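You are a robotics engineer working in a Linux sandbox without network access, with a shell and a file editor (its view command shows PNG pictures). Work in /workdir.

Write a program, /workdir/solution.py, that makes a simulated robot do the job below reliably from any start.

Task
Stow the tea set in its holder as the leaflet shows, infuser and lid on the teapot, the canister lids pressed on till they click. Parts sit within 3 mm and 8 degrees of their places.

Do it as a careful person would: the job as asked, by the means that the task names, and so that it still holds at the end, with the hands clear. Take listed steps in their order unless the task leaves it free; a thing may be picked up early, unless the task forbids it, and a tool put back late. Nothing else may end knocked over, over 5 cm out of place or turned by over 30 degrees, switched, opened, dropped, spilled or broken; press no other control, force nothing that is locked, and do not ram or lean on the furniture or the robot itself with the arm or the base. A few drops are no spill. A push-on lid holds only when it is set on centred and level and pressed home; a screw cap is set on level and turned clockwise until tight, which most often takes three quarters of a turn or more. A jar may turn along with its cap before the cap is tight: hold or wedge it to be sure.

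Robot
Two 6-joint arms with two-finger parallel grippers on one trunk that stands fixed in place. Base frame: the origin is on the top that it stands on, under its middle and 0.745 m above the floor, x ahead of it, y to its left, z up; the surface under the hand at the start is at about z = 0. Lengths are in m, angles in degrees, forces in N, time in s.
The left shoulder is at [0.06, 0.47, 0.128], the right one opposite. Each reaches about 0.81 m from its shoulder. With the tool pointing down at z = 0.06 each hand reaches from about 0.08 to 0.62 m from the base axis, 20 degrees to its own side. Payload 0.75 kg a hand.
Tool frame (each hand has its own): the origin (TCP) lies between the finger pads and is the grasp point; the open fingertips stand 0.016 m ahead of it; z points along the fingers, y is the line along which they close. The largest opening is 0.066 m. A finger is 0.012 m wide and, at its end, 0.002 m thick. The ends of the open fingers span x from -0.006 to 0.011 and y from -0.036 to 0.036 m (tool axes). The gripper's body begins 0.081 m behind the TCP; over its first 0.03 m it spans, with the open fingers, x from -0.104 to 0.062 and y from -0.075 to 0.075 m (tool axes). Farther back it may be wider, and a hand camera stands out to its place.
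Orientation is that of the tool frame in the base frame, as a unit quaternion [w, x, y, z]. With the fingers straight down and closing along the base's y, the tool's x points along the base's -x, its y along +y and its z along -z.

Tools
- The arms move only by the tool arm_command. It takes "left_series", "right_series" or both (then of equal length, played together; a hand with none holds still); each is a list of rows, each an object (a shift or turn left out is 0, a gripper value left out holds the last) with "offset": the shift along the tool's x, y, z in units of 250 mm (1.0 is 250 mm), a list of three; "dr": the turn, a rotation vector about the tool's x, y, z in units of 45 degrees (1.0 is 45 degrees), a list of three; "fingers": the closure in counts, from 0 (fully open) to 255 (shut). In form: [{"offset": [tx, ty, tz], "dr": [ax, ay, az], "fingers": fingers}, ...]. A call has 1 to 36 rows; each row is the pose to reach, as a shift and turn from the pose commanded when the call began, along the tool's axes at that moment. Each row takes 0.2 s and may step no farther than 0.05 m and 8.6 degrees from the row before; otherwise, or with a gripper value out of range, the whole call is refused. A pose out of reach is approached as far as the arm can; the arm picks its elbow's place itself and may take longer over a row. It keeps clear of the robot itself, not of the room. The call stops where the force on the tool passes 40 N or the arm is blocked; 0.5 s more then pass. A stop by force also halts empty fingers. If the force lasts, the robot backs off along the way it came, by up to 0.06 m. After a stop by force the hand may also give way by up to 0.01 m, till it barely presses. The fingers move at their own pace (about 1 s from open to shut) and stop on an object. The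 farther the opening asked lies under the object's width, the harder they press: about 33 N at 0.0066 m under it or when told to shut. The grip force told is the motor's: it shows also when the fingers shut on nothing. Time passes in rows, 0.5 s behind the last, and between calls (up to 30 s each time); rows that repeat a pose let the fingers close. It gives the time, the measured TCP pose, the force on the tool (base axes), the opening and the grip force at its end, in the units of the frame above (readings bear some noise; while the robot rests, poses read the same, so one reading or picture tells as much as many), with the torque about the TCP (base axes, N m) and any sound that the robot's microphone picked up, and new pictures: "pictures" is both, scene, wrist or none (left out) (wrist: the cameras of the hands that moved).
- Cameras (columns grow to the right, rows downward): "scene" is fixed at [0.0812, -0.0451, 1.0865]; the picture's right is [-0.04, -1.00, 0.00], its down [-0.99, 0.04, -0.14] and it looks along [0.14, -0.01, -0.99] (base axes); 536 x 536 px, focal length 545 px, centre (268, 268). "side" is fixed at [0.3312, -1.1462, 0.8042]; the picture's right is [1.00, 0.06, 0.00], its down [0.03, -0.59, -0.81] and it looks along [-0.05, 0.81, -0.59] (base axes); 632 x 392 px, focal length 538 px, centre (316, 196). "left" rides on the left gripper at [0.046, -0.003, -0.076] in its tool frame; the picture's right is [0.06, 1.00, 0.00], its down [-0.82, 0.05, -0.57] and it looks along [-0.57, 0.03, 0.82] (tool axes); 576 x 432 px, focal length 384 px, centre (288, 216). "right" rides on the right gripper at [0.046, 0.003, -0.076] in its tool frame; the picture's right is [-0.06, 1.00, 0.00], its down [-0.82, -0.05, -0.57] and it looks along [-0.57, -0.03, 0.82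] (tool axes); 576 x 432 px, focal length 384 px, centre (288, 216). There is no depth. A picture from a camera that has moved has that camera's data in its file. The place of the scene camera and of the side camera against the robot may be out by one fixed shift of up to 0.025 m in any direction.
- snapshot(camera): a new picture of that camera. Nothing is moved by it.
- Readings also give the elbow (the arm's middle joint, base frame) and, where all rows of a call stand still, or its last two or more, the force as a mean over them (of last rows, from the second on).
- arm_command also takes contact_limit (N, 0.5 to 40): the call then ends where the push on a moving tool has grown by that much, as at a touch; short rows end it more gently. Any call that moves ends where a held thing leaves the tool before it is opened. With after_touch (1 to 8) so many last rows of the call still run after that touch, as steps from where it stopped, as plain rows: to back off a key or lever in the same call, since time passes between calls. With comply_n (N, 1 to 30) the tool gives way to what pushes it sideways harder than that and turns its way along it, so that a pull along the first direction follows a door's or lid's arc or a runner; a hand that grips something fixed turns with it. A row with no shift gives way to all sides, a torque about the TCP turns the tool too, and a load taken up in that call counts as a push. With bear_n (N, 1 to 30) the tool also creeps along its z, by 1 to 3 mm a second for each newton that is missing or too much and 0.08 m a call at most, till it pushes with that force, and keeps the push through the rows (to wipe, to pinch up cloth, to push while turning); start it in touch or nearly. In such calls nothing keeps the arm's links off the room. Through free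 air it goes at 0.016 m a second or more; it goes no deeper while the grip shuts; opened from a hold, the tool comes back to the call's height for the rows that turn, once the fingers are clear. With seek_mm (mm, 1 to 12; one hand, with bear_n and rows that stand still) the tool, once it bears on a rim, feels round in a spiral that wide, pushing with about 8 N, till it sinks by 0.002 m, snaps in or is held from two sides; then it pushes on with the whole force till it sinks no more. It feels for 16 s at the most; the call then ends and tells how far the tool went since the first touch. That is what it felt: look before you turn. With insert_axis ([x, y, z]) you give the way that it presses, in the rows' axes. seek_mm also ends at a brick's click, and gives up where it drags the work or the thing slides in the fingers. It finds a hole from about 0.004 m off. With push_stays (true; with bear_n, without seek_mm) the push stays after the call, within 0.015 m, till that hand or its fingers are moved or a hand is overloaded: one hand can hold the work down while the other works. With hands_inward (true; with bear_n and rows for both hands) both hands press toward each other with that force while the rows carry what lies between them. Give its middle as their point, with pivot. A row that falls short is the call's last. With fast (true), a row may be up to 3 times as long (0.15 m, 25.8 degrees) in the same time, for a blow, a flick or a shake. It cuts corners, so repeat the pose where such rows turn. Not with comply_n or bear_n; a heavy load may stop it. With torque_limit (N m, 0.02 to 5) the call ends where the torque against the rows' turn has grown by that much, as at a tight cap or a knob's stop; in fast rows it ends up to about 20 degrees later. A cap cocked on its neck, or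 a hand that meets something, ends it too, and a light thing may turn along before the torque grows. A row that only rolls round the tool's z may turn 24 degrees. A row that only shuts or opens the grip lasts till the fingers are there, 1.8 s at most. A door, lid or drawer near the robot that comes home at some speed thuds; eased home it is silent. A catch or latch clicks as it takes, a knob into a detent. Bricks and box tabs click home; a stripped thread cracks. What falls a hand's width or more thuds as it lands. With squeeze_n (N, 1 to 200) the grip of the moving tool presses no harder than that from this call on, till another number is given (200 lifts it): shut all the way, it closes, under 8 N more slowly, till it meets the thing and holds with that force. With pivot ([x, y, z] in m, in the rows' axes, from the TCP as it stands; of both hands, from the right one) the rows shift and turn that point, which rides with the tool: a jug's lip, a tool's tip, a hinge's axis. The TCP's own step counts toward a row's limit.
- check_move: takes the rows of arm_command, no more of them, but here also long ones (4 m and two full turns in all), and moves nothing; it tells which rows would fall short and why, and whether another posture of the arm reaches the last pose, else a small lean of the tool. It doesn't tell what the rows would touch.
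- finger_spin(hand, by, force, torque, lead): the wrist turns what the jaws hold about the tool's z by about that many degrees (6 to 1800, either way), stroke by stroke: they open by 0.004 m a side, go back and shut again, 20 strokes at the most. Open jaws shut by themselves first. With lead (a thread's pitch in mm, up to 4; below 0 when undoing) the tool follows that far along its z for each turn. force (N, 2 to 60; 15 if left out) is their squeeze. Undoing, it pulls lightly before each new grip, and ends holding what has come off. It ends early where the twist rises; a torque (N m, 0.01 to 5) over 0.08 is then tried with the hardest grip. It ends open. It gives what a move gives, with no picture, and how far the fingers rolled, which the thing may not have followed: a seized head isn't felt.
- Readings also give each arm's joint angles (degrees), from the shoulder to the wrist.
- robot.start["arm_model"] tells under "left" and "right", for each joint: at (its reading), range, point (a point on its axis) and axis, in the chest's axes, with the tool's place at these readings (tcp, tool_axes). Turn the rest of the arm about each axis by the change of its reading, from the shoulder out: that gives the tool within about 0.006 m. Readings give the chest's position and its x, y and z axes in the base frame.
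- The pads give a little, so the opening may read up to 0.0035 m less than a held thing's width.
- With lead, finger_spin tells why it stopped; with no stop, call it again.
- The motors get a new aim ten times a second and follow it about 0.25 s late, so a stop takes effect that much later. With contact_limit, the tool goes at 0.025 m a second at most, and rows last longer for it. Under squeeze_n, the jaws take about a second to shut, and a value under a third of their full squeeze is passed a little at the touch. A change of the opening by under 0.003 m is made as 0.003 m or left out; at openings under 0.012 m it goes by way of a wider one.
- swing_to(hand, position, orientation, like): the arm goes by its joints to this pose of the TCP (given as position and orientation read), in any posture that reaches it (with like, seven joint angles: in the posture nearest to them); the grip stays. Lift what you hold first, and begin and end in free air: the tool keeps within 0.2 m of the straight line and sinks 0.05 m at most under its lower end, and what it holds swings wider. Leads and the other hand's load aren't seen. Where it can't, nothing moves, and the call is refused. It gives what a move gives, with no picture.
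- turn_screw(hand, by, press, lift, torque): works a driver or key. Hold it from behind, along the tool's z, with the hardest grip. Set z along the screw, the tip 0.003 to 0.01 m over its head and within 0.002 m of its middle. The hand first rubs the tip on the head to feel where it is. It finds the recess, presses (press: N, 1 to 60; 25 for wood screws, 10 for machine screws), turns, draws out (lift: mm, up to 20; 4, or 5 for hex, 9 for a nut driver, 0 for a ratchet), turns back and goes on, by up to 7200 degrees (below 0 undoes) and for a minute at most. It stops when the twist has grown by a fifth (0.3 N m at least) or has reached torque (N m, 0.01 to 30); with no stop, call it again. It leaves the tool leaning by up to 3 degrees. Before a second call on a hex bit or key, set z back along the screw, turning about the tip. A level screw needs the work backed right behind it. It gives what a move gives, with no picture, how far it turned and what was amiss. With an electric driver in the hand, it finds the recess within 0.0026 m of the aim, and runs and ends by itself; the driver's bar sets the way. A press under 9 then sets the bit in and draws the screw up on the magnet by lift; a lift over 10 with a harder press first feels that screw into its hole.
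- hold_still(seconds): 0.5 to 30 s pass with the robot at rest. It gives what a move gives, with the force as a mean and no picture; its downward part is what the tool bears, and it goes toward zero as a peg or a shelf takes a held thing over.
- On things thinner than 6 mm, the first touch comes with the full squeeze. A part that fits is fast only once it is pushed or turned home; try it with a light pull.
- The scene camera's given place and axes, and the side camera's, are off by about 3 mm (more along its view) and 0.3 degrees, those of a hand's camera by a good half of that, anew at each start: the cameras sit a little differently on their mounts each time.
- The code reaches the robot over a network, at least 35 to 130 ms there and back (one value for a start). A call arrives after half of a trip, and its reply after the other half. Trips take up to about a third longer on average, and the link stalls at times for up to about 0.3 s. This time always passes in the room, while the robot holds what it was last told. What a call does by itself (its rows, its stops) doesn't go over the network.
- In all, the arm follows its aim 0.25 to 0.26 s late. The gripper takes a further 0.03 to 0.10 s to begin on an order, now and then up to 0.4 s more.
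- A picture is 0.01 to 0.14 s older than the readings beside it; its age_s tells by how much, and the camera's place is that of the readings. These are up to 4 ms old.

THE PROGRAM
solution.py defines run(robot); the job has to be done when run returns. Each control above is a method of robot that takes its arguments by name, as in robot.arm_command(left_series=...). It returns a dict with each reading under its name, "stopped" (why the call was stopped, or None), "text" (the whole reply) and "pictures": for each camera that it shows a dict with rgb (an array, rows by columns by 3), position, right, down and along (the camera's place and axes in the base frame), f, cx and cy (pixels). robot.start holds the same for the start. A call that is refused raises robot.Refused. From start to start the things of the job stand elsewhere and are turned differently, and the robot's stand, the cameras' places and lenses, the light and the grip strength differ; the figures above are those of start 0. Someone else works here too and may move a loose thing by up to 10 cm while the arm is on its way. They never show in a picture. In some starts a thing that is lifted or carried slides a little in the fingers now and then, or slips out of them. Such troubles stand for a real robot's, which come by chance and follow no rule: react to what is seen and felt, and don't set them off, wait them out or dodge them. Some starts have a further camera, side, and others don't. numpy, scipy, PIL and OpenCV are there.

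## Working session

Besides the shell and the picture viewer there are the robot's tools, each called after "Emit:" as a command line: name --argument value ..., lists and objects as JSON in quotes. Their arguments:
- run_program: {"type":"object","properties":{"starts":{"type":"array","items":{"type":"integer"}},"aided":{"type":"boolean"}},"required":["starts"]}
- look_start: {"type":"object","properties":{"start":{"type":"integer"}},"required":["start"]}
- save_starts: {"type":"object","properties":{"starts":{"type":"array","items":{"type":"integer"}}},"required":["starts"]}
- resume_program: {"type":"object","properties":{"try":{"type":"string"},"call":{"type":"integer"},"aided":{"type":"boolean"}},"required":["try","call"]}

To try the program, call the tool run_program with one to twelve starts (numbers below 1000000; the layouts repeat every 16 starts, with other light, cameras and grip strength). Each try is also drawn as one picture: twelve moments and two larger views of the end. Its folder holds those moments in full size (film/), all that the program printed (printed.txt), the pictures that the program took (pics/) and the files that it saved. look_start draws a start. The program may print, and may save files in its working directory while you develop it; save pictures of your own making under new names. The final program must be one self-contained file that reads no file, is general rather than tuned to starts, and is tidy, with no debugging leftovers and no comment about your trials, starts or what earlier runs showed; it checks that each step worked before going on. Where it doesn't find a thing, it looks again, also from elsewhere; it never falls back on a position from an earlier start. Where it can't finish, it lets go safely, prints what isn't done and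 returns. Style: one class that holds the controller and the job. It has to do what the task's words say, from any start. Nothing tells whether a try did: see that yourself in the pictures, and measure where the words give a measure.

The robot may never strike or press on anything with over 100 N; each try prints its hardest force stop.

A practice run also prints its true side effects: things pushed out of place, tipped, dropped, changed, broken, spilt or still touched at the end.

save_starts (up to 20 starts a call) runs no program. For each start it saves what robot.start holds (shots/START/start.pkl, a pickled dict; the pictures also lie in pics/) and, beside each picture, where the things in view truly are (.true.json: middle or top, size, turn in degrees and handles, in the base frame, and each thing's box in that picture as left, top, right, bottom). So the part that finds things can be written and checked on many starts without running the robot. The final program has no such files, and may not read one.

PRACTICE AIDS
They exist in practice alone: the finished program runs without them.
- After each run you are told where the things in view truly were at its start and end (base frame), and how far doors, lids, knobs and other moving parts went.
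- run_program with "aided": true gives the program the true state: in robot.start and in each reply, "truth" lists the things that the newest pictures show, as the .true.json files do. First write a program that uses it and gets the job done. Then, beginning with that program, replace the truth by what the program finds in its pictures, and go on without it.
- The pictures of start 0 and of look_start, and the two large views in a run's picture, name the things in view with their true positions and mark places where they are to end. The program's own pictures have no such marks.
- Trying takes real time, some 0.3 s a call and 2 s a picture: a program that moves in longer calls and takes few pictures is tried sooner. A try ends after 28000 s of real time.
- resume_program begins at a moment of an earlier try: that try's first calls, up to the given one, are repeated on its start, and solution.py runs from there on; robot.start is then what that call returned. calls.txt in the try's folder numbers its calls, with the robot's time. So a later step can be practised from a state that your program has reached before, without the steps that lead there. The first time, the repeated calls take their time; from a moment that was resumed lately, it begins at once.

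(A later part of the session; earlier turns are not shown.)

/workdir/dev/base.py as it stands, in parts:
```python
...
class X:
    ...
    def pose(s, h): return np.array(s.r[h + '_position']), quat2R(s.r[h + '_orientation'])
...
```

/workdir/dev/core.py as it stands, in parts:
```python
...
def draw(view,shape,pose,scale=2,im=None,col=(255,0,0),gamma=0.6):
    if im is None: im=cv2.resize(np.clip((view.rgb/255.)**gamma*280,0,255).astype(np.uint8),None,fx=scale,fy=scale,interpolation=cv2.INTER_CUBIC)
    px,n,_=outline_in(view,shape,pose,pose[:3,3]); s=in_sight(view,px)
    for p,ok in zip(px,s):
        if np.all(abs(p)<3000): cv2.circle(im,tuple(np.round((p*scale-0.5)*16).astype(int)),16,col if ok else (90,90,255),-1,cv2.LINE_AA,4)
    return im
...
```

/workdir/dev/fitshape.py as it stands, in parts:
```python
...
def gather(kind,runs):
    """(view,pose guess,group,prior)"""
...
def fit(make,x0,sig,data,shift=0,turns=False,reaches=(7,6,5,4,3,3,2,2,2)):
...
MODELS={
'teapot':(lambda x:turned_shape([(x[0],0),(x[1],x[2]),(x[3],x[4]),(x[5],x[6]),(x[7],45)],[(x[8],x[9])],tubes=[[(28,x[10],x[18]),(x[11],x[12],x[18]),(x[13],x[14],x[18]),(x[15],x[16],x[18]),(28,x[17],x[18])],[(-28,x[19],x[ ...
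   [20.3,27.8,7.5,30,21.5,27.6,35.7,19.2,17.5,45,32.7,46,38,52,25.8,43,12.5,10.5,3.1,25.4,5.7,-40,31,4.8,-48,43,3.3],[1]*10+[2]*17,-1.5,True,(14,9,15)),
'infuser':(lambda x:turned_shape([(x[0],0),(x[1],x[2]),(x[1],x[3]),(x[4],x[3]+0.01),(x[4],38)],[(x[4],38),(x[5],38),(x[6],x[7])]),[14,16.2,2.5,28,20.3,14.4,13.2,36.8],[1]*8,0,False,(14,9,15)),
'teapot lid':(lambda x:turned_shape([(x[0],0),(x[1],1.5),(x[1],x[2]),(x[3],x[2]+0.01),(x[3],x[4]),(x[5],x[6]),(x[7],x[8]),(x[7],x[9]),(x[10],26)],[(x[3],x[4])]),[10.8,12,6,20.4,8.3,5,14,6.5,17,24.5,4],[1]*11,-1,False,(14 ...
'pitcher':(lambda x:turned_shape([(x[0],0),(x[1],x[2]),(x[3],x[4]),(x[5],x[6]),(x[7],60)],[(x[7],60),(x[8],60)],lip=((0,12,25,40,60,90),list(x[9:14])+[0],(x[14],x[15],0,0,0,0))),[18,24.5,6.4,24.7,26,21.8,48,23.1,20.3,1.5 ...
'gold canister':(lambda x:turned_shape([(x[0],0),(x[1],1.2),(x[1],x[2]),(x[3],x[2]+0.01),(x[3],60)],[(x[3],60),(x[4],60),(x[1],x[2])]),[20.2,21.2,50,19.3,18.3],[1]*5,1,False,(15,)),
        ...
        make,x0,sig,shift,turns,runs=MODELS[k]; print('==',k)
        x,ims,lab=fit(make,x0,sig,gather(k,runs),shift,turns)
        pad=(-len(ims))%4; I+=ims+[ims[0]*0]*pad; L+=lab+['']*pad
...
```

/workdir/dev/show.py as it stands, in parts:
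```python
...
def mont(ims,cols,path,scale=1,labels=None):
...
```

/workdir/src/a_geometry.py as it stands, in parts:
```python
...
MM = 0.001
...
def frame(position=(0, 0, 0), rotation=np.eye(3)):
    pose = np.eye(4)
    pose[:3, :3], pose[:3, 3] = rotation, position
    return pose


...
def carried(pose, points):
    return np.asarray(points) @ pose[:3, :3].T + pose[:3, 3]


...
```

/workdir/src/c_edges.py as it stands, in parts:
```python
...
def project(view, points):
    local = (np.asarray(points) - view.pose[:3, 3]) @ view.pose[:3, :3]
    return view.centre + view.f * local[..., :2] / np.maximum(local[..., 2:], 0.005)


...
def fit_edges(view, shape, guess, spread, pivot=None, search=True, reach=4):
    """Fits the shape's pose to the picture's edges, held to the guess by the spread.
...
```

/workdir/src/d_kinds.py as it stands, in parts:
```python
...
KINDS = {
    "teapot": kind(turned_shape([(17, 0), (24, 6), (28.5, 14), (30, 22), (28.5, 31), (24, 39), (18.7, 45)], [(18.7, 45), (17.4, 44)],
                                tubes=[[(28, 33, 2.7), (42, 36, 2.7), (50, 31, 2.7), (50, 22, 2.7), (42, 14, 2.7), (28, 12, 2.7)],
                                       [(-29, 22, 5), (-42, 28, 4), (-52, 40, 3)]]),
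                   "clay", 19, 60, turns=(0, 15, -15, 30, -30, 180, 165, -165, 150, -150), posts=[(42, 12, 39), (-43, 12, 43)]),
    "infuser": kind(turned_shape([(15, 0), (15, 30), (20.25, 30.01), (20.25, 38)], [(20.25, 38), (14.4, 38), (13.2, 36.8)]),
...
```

View /workdir/v/a.png

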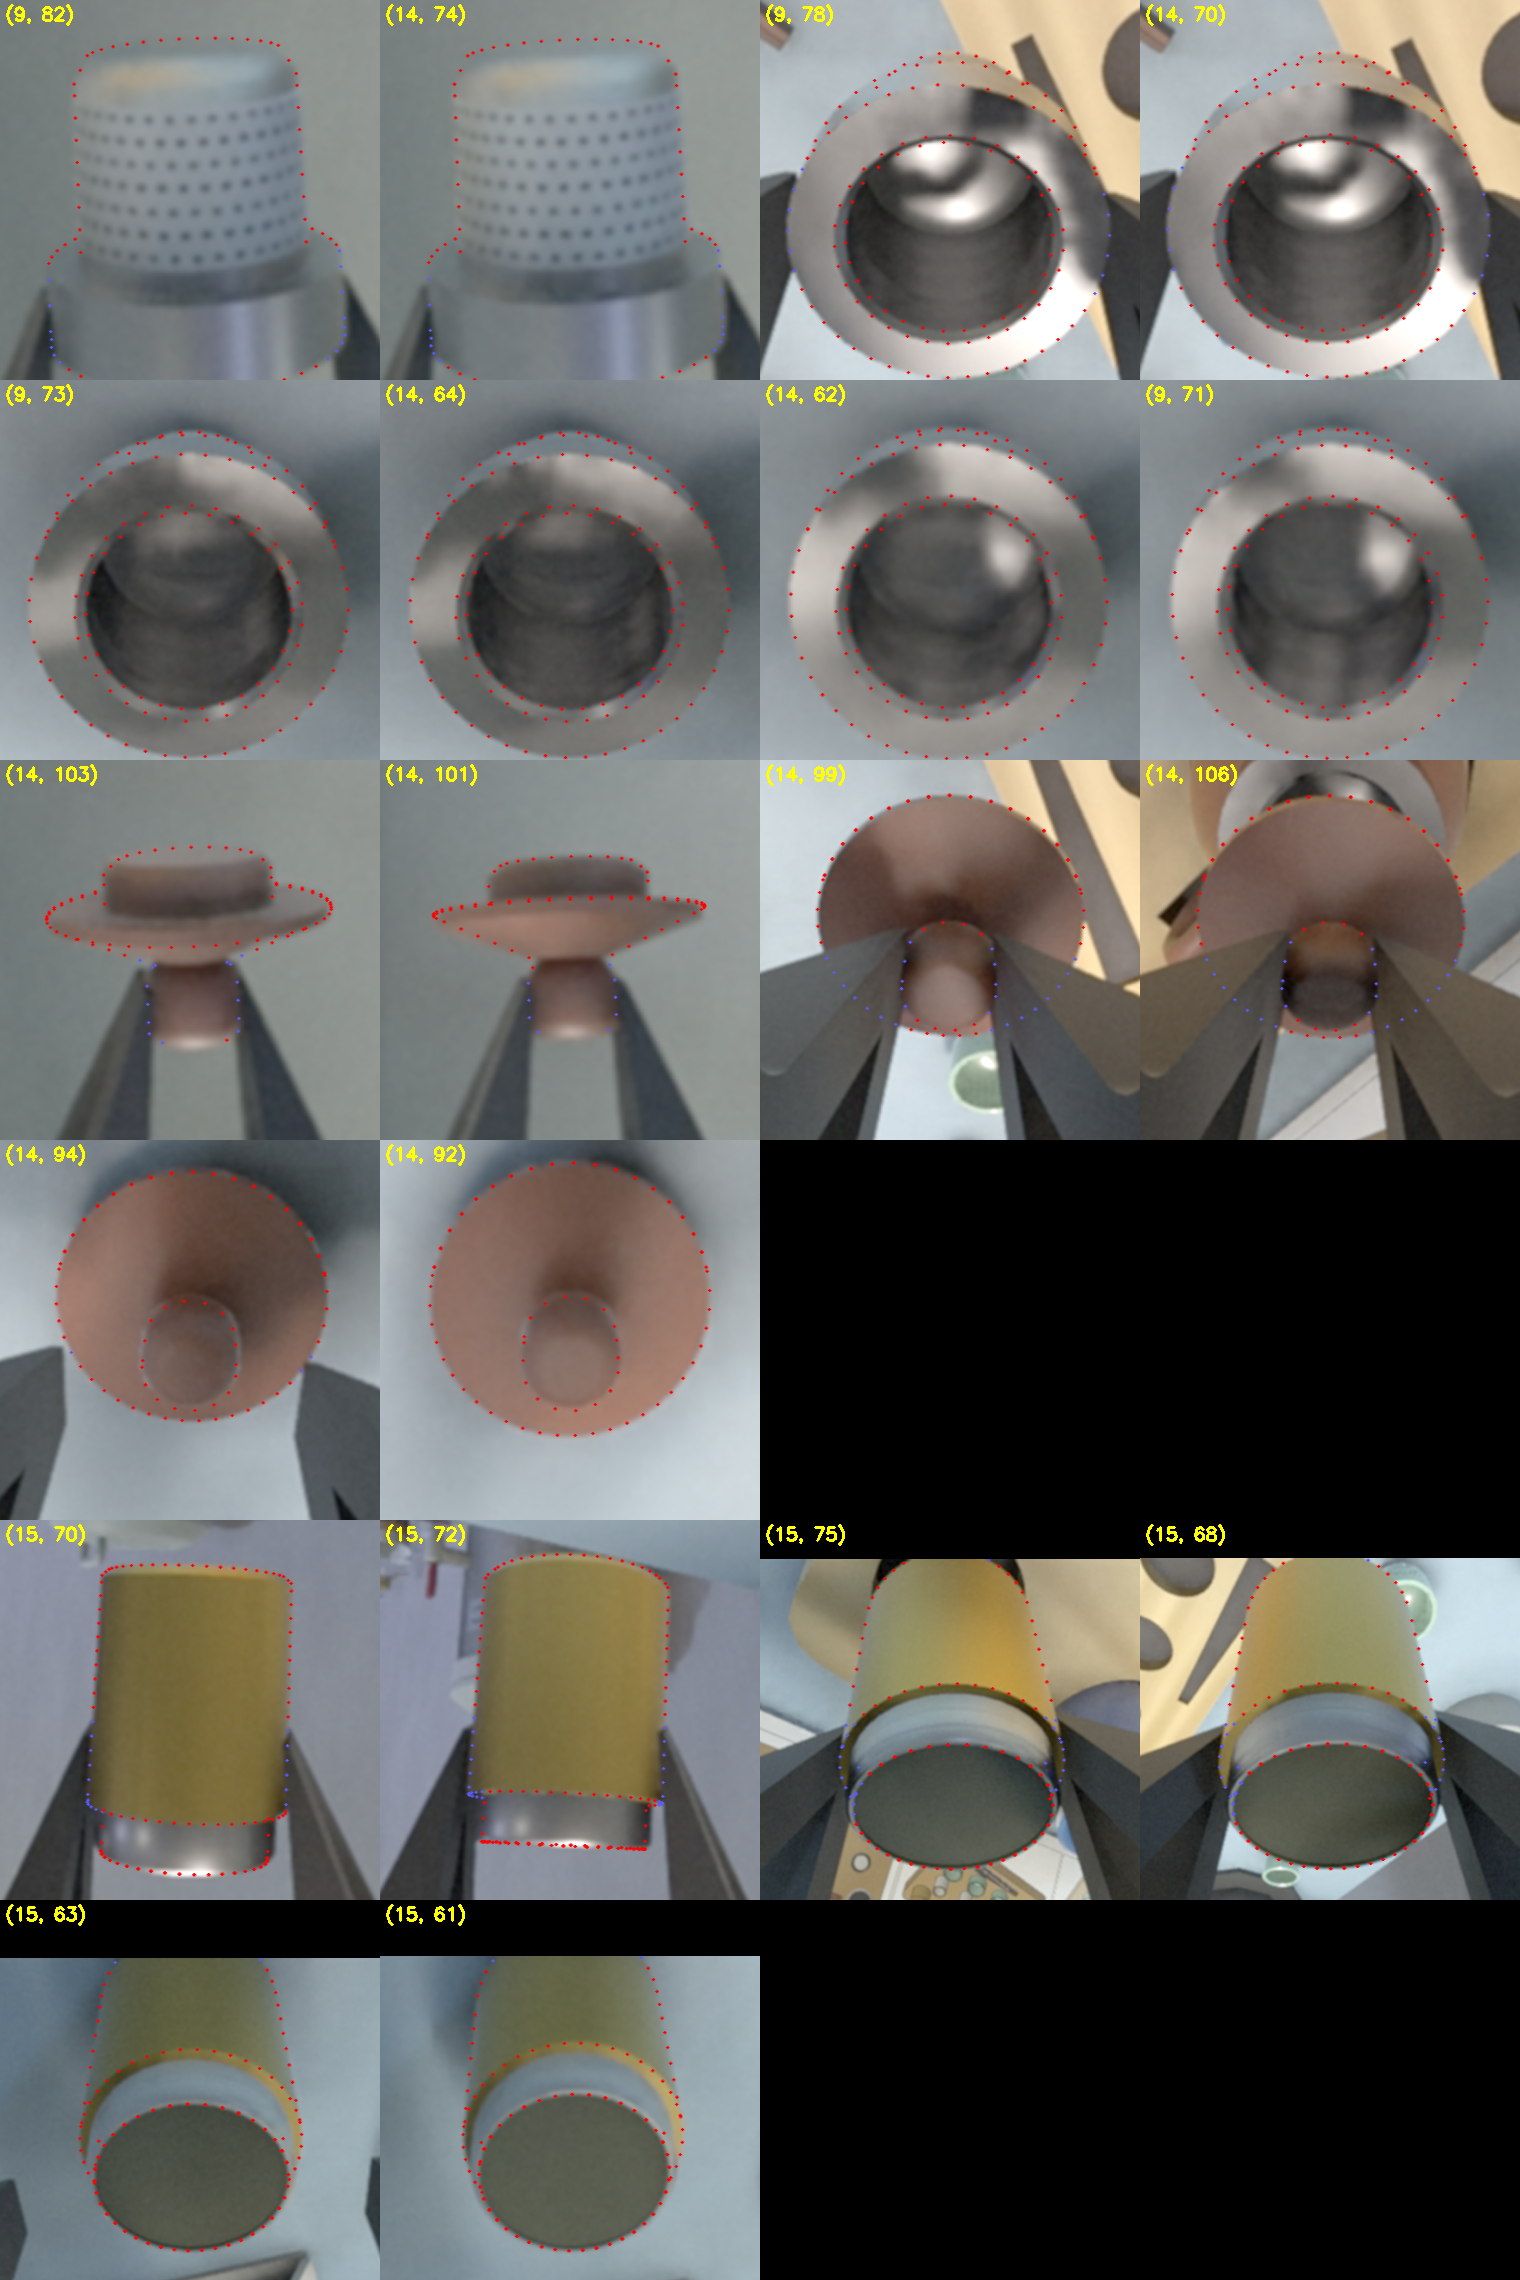

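```bash
cd /workdir/dev; time python fitshape.py 'gold lid' 'aroma cup' 'tasting cup'
```

```text
== gold lid
x [22.5, 16.32, 21.76]
side support [0.89 0.92] dz [1.3 1.2]
held support [0.9  0.87 0.84 0.75 0.63 0.71 0.61 0.62 0.55] dz [1.8 1.4 1.6 1.  1.7 1.3 1.5 1.6 2. ]
table support [0.84 0.82] dz [-0.  -0.1]
== aroma cup
x [12.83, 15.46, 5.06, 16.06, 30.01, 16.49, 13.35]
side support [0.85 0.7 ] dz [1.3 1.5]
held support [0.69 0.55 0.59] dz [ 0.6 -0.9 -1.2]
table support [0.74 0.66] dz [0.1 0.1]
== tasting cup
x [16.2, 22.39, 7.65, 23.72, 21.89, 24.41, 21.3]
side support [0.56 0.68] dz [ 1.1 -0.8]
held support [0.79 0.79 0.8 ] dz [0.3 0.4 0.5]
table support [0.82 0.76 0.72 0.64 0.79 0.79] dz [ 0.1 -0.   0.  -0.1 -0.1 -0.1]
real	0m5.622s
user	0m7.925s
sys	0m0.565s
```

View /workdir/v/a.png

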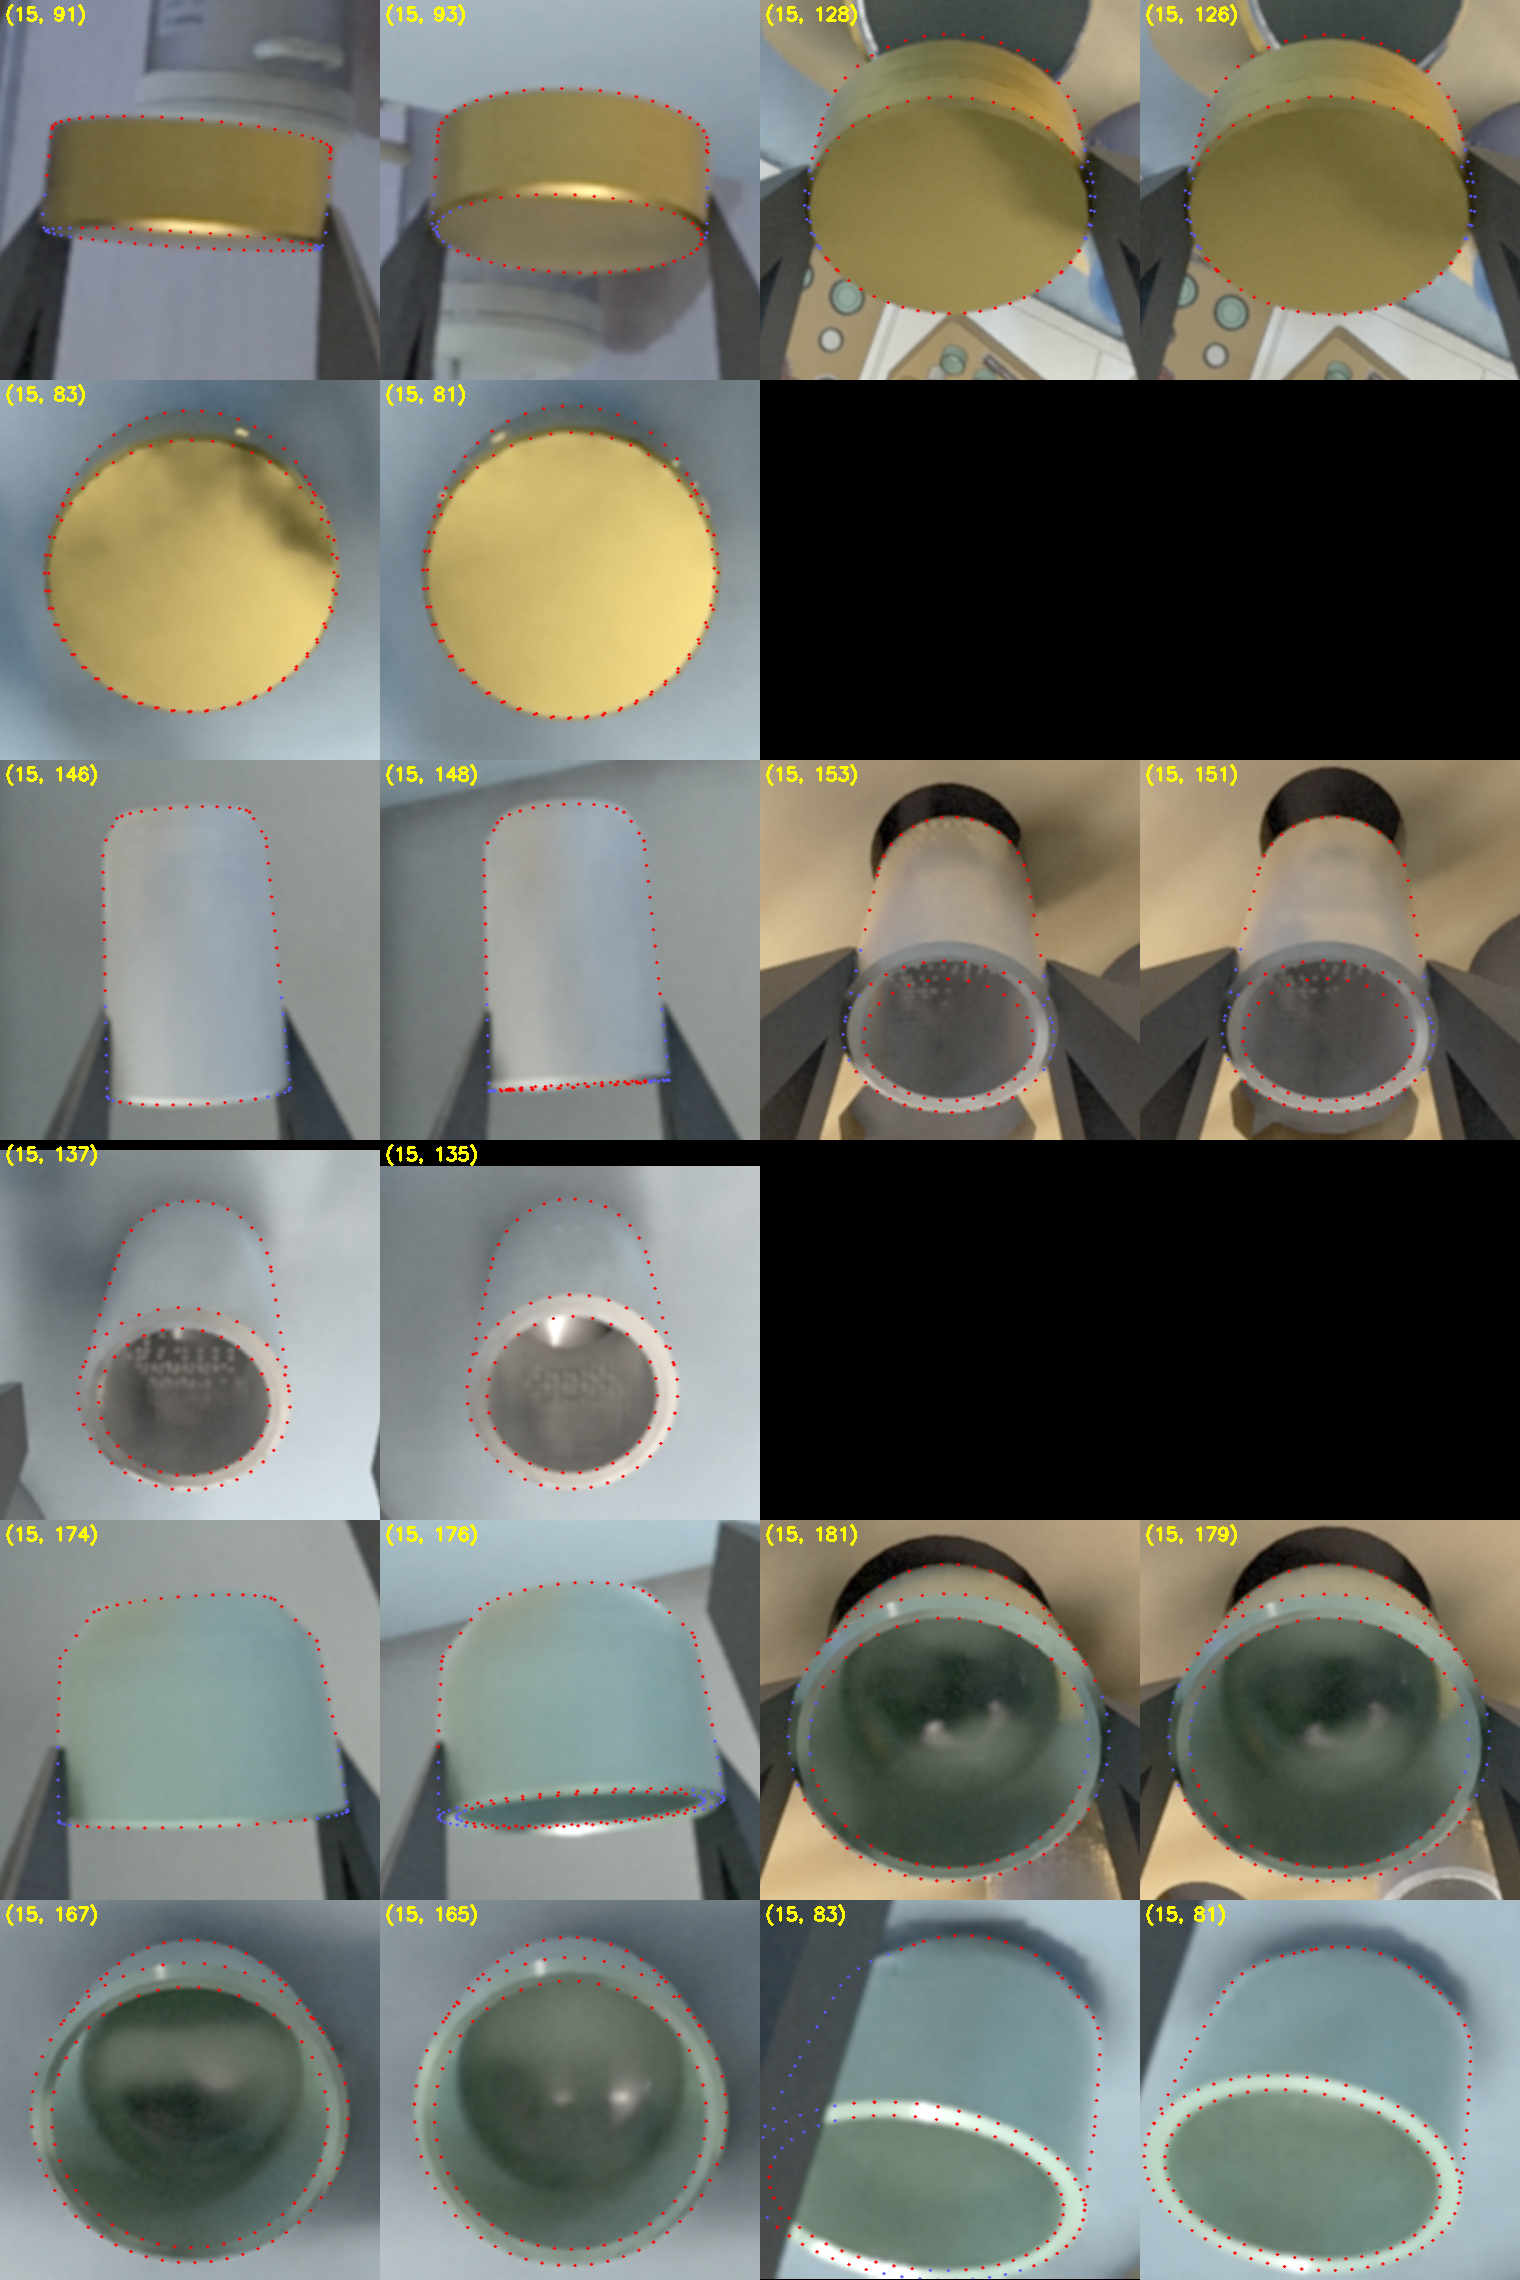

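```bash
cd /workdir/dev; cat > t7.py <<'E'
from fitshape import *
def top(v,P,z,ext=(34,34),res=10):
    xs=np.arange(-ext[0],ext[0],1/res)+.5/res; ys=np.arange(ext[1],-ext[1],-1/res)-.5/res
    pts=np.stack(np.broadcast_arrays(xs[None,:],ys[:,None],z),-1)*MM
    uv=project(v,carried(P,pts)); im=cv2.remap(v.rgb,(uv-0.5).astype(np.float32),None,cv2.INTER_CUBIC)
    lo,hi=np.percentile(im,[1,99.8]); im=(np.clip((im-lo)/(hi-lo),0,1)**0.7*255).astype(np.uint8).copy()
    for x in range(-100,101,5):
        for y in range(-100,101,5): cv2.circle(im,(int((x+ext[0])*res),int((ext[1]-y)*res)),2 if x%10==0 and y%10==0 else 1,(255,255,0) if x and y else (0,255,0),-1)
    return im
if __name__=='__main__':
    make,x0,sig,shift,turns,runs=MODELS['pitcher']
    x=[18,24.45,7,24.75,26,21.6,47.9,23.37,20.3,2.5,0.6,-1,-1.3,-0.1,0,0]
    sh=make(x); I=[];L=[]
    for v,p,g,t in gather('pitcher',runs):
        if t=='side': continue
        f=fit_edges(v,sh,p if t=='table' else p@frame((0,0,4*MM)),(3,3,0.5,0.2,0.2,3) if t=='table' else (2,2,2,2,2,2),reach=5)
        if norm(f.pose[:3,3]-v.pose[:3,3])<0.22: I.append(top(v,f.pose,60,res=7)); L.append((g,t,round(f.support,2)))
    print(L); mont(I[:9],3,'../v/a.png',1,L)
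E
python t7.py
```

```text
[((15, 36), 'table', np.float32(0.6)), ((15, 38), 'table', np.float32(0.59)), ((15, 44), 'held', np.float32(0.47)), ((15, 51), 'held', np.float32(0.54)), ((15, 53), 'held', np.float32(0.56)), ((14, 119), 'table', np.float32(0.6)), ((14, 121), 'table', np.float32(0.56))]
```

View /workdir/v/a.png

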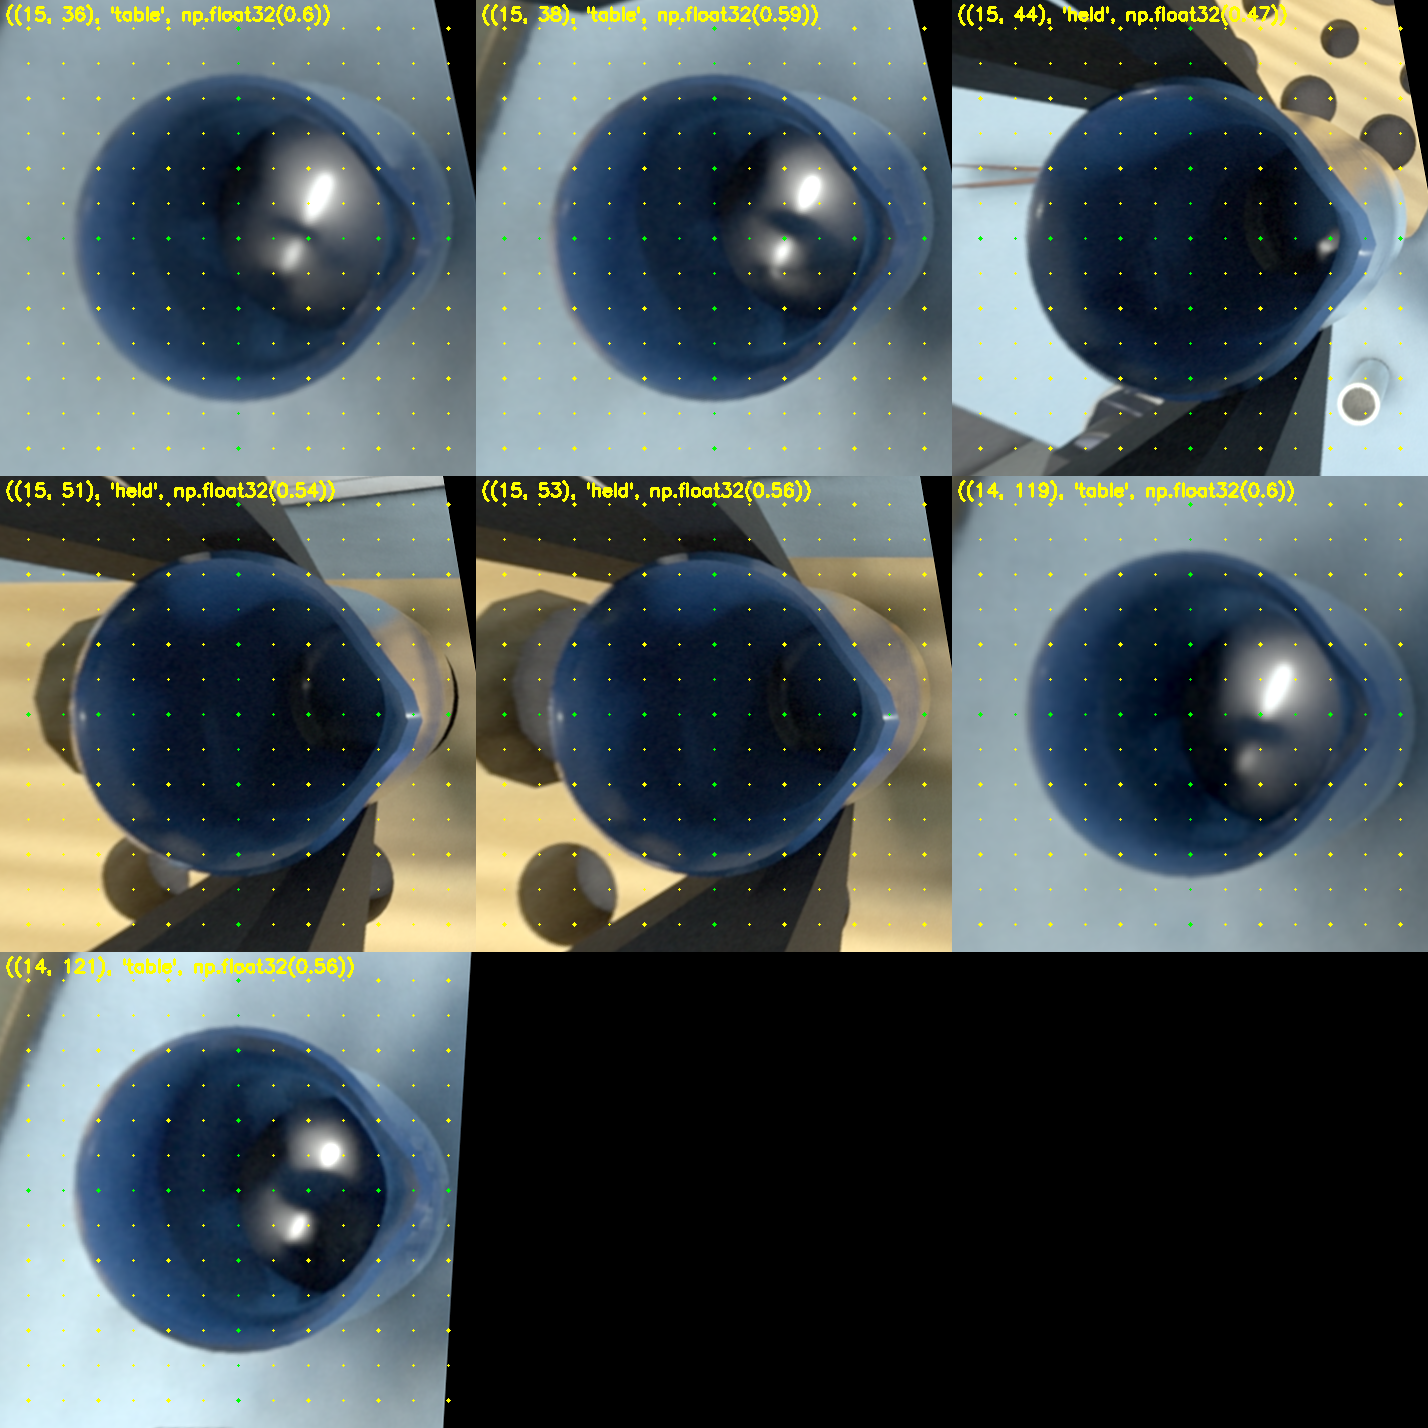

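```bash
cd /workdir/dev; python - <<'E'
import re
s=open('fitshape.py').read()
s=s.replace("lip=((0,12,25,40,60,90),list(x[9:14])+[0],(x[14],x[15],0,0,0,0))),[18,24.5,6.4,24.7,26,21.8,48,23.1,20.3,1.5,0,-1,-1,-0.5,0,0],[1]*9+[1.5]*5+[0.5]*2","lip=((0,6,14,25,40,60),list(x[9:14])+[0],(x[14],x[15],0,0,0,0))),[18,24.45,7,24.75,26,21.6,47.9,23.37,21.3,3.1,2.3,1.1,0.3,0,0,0],[0.5]*9+[0.4]*5+[0.1]*2")
s=s.replace("x,ims,lab=fit(make,x0,sig,gather(k,runs),shift,turns)","x,ims,lab=fit(make,x0,sig,gather(k,runs),shift,turns,*([(3,3,2,2,2)] if k=='pitcher' else []))")
open('fitshape.py','w').write(s)
E
python fitshape.py pitcher; cat > t8.py <<'E'
from t7 import *
I=[];L=[]
for v,p,g,t in gather('tongs',(15,)):
    print(g,t)
    if t=='side': I.append(np.clip((v.rgb/255)**.6*280,0,255).astype(np.uint8)); L.append(g); continue
    f=fit_edges(v,KINDS['tongs'].shape,p,(3,3,0.5,0.2,0.2,3) if t=='table' else (2,2,2,2,2,2),reach=5)
    if norm(f.pose[:3,3]-v.pose[:3,3])<0.24: I.append(draw(v,KINDS['tongs'].shape,f.pose,1)); L.append((g,t,round(float(f.support),2)))
mont(I[:9],3,'../v/b.png',1,L)
E
python t8.py
```

```text
== pitcher
x [18.0, 24.48, 7.08, 24.71, 26.0, 21.59, 47.86, 23.35, 21.83, 2.92, 1.95, 0.96, 0.46, -0.01, 0.0, 0.01]
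side support [0.49 0.51] dz [-0.1 -0.1]
held support [0.46 0.48 0.54] dz [ 1.6 -0.7  0.6]
table support [0.61 0.63 0.64 0.6  0.64 0.59] dz [ 0.   0.1  0.1 -0.  -0.1  0.1]
(15, 190) table
(15, 192) table
(15, 200) held
(15, 202) side
(15, 204) side
(15, 207) held
(15, 209) held
```

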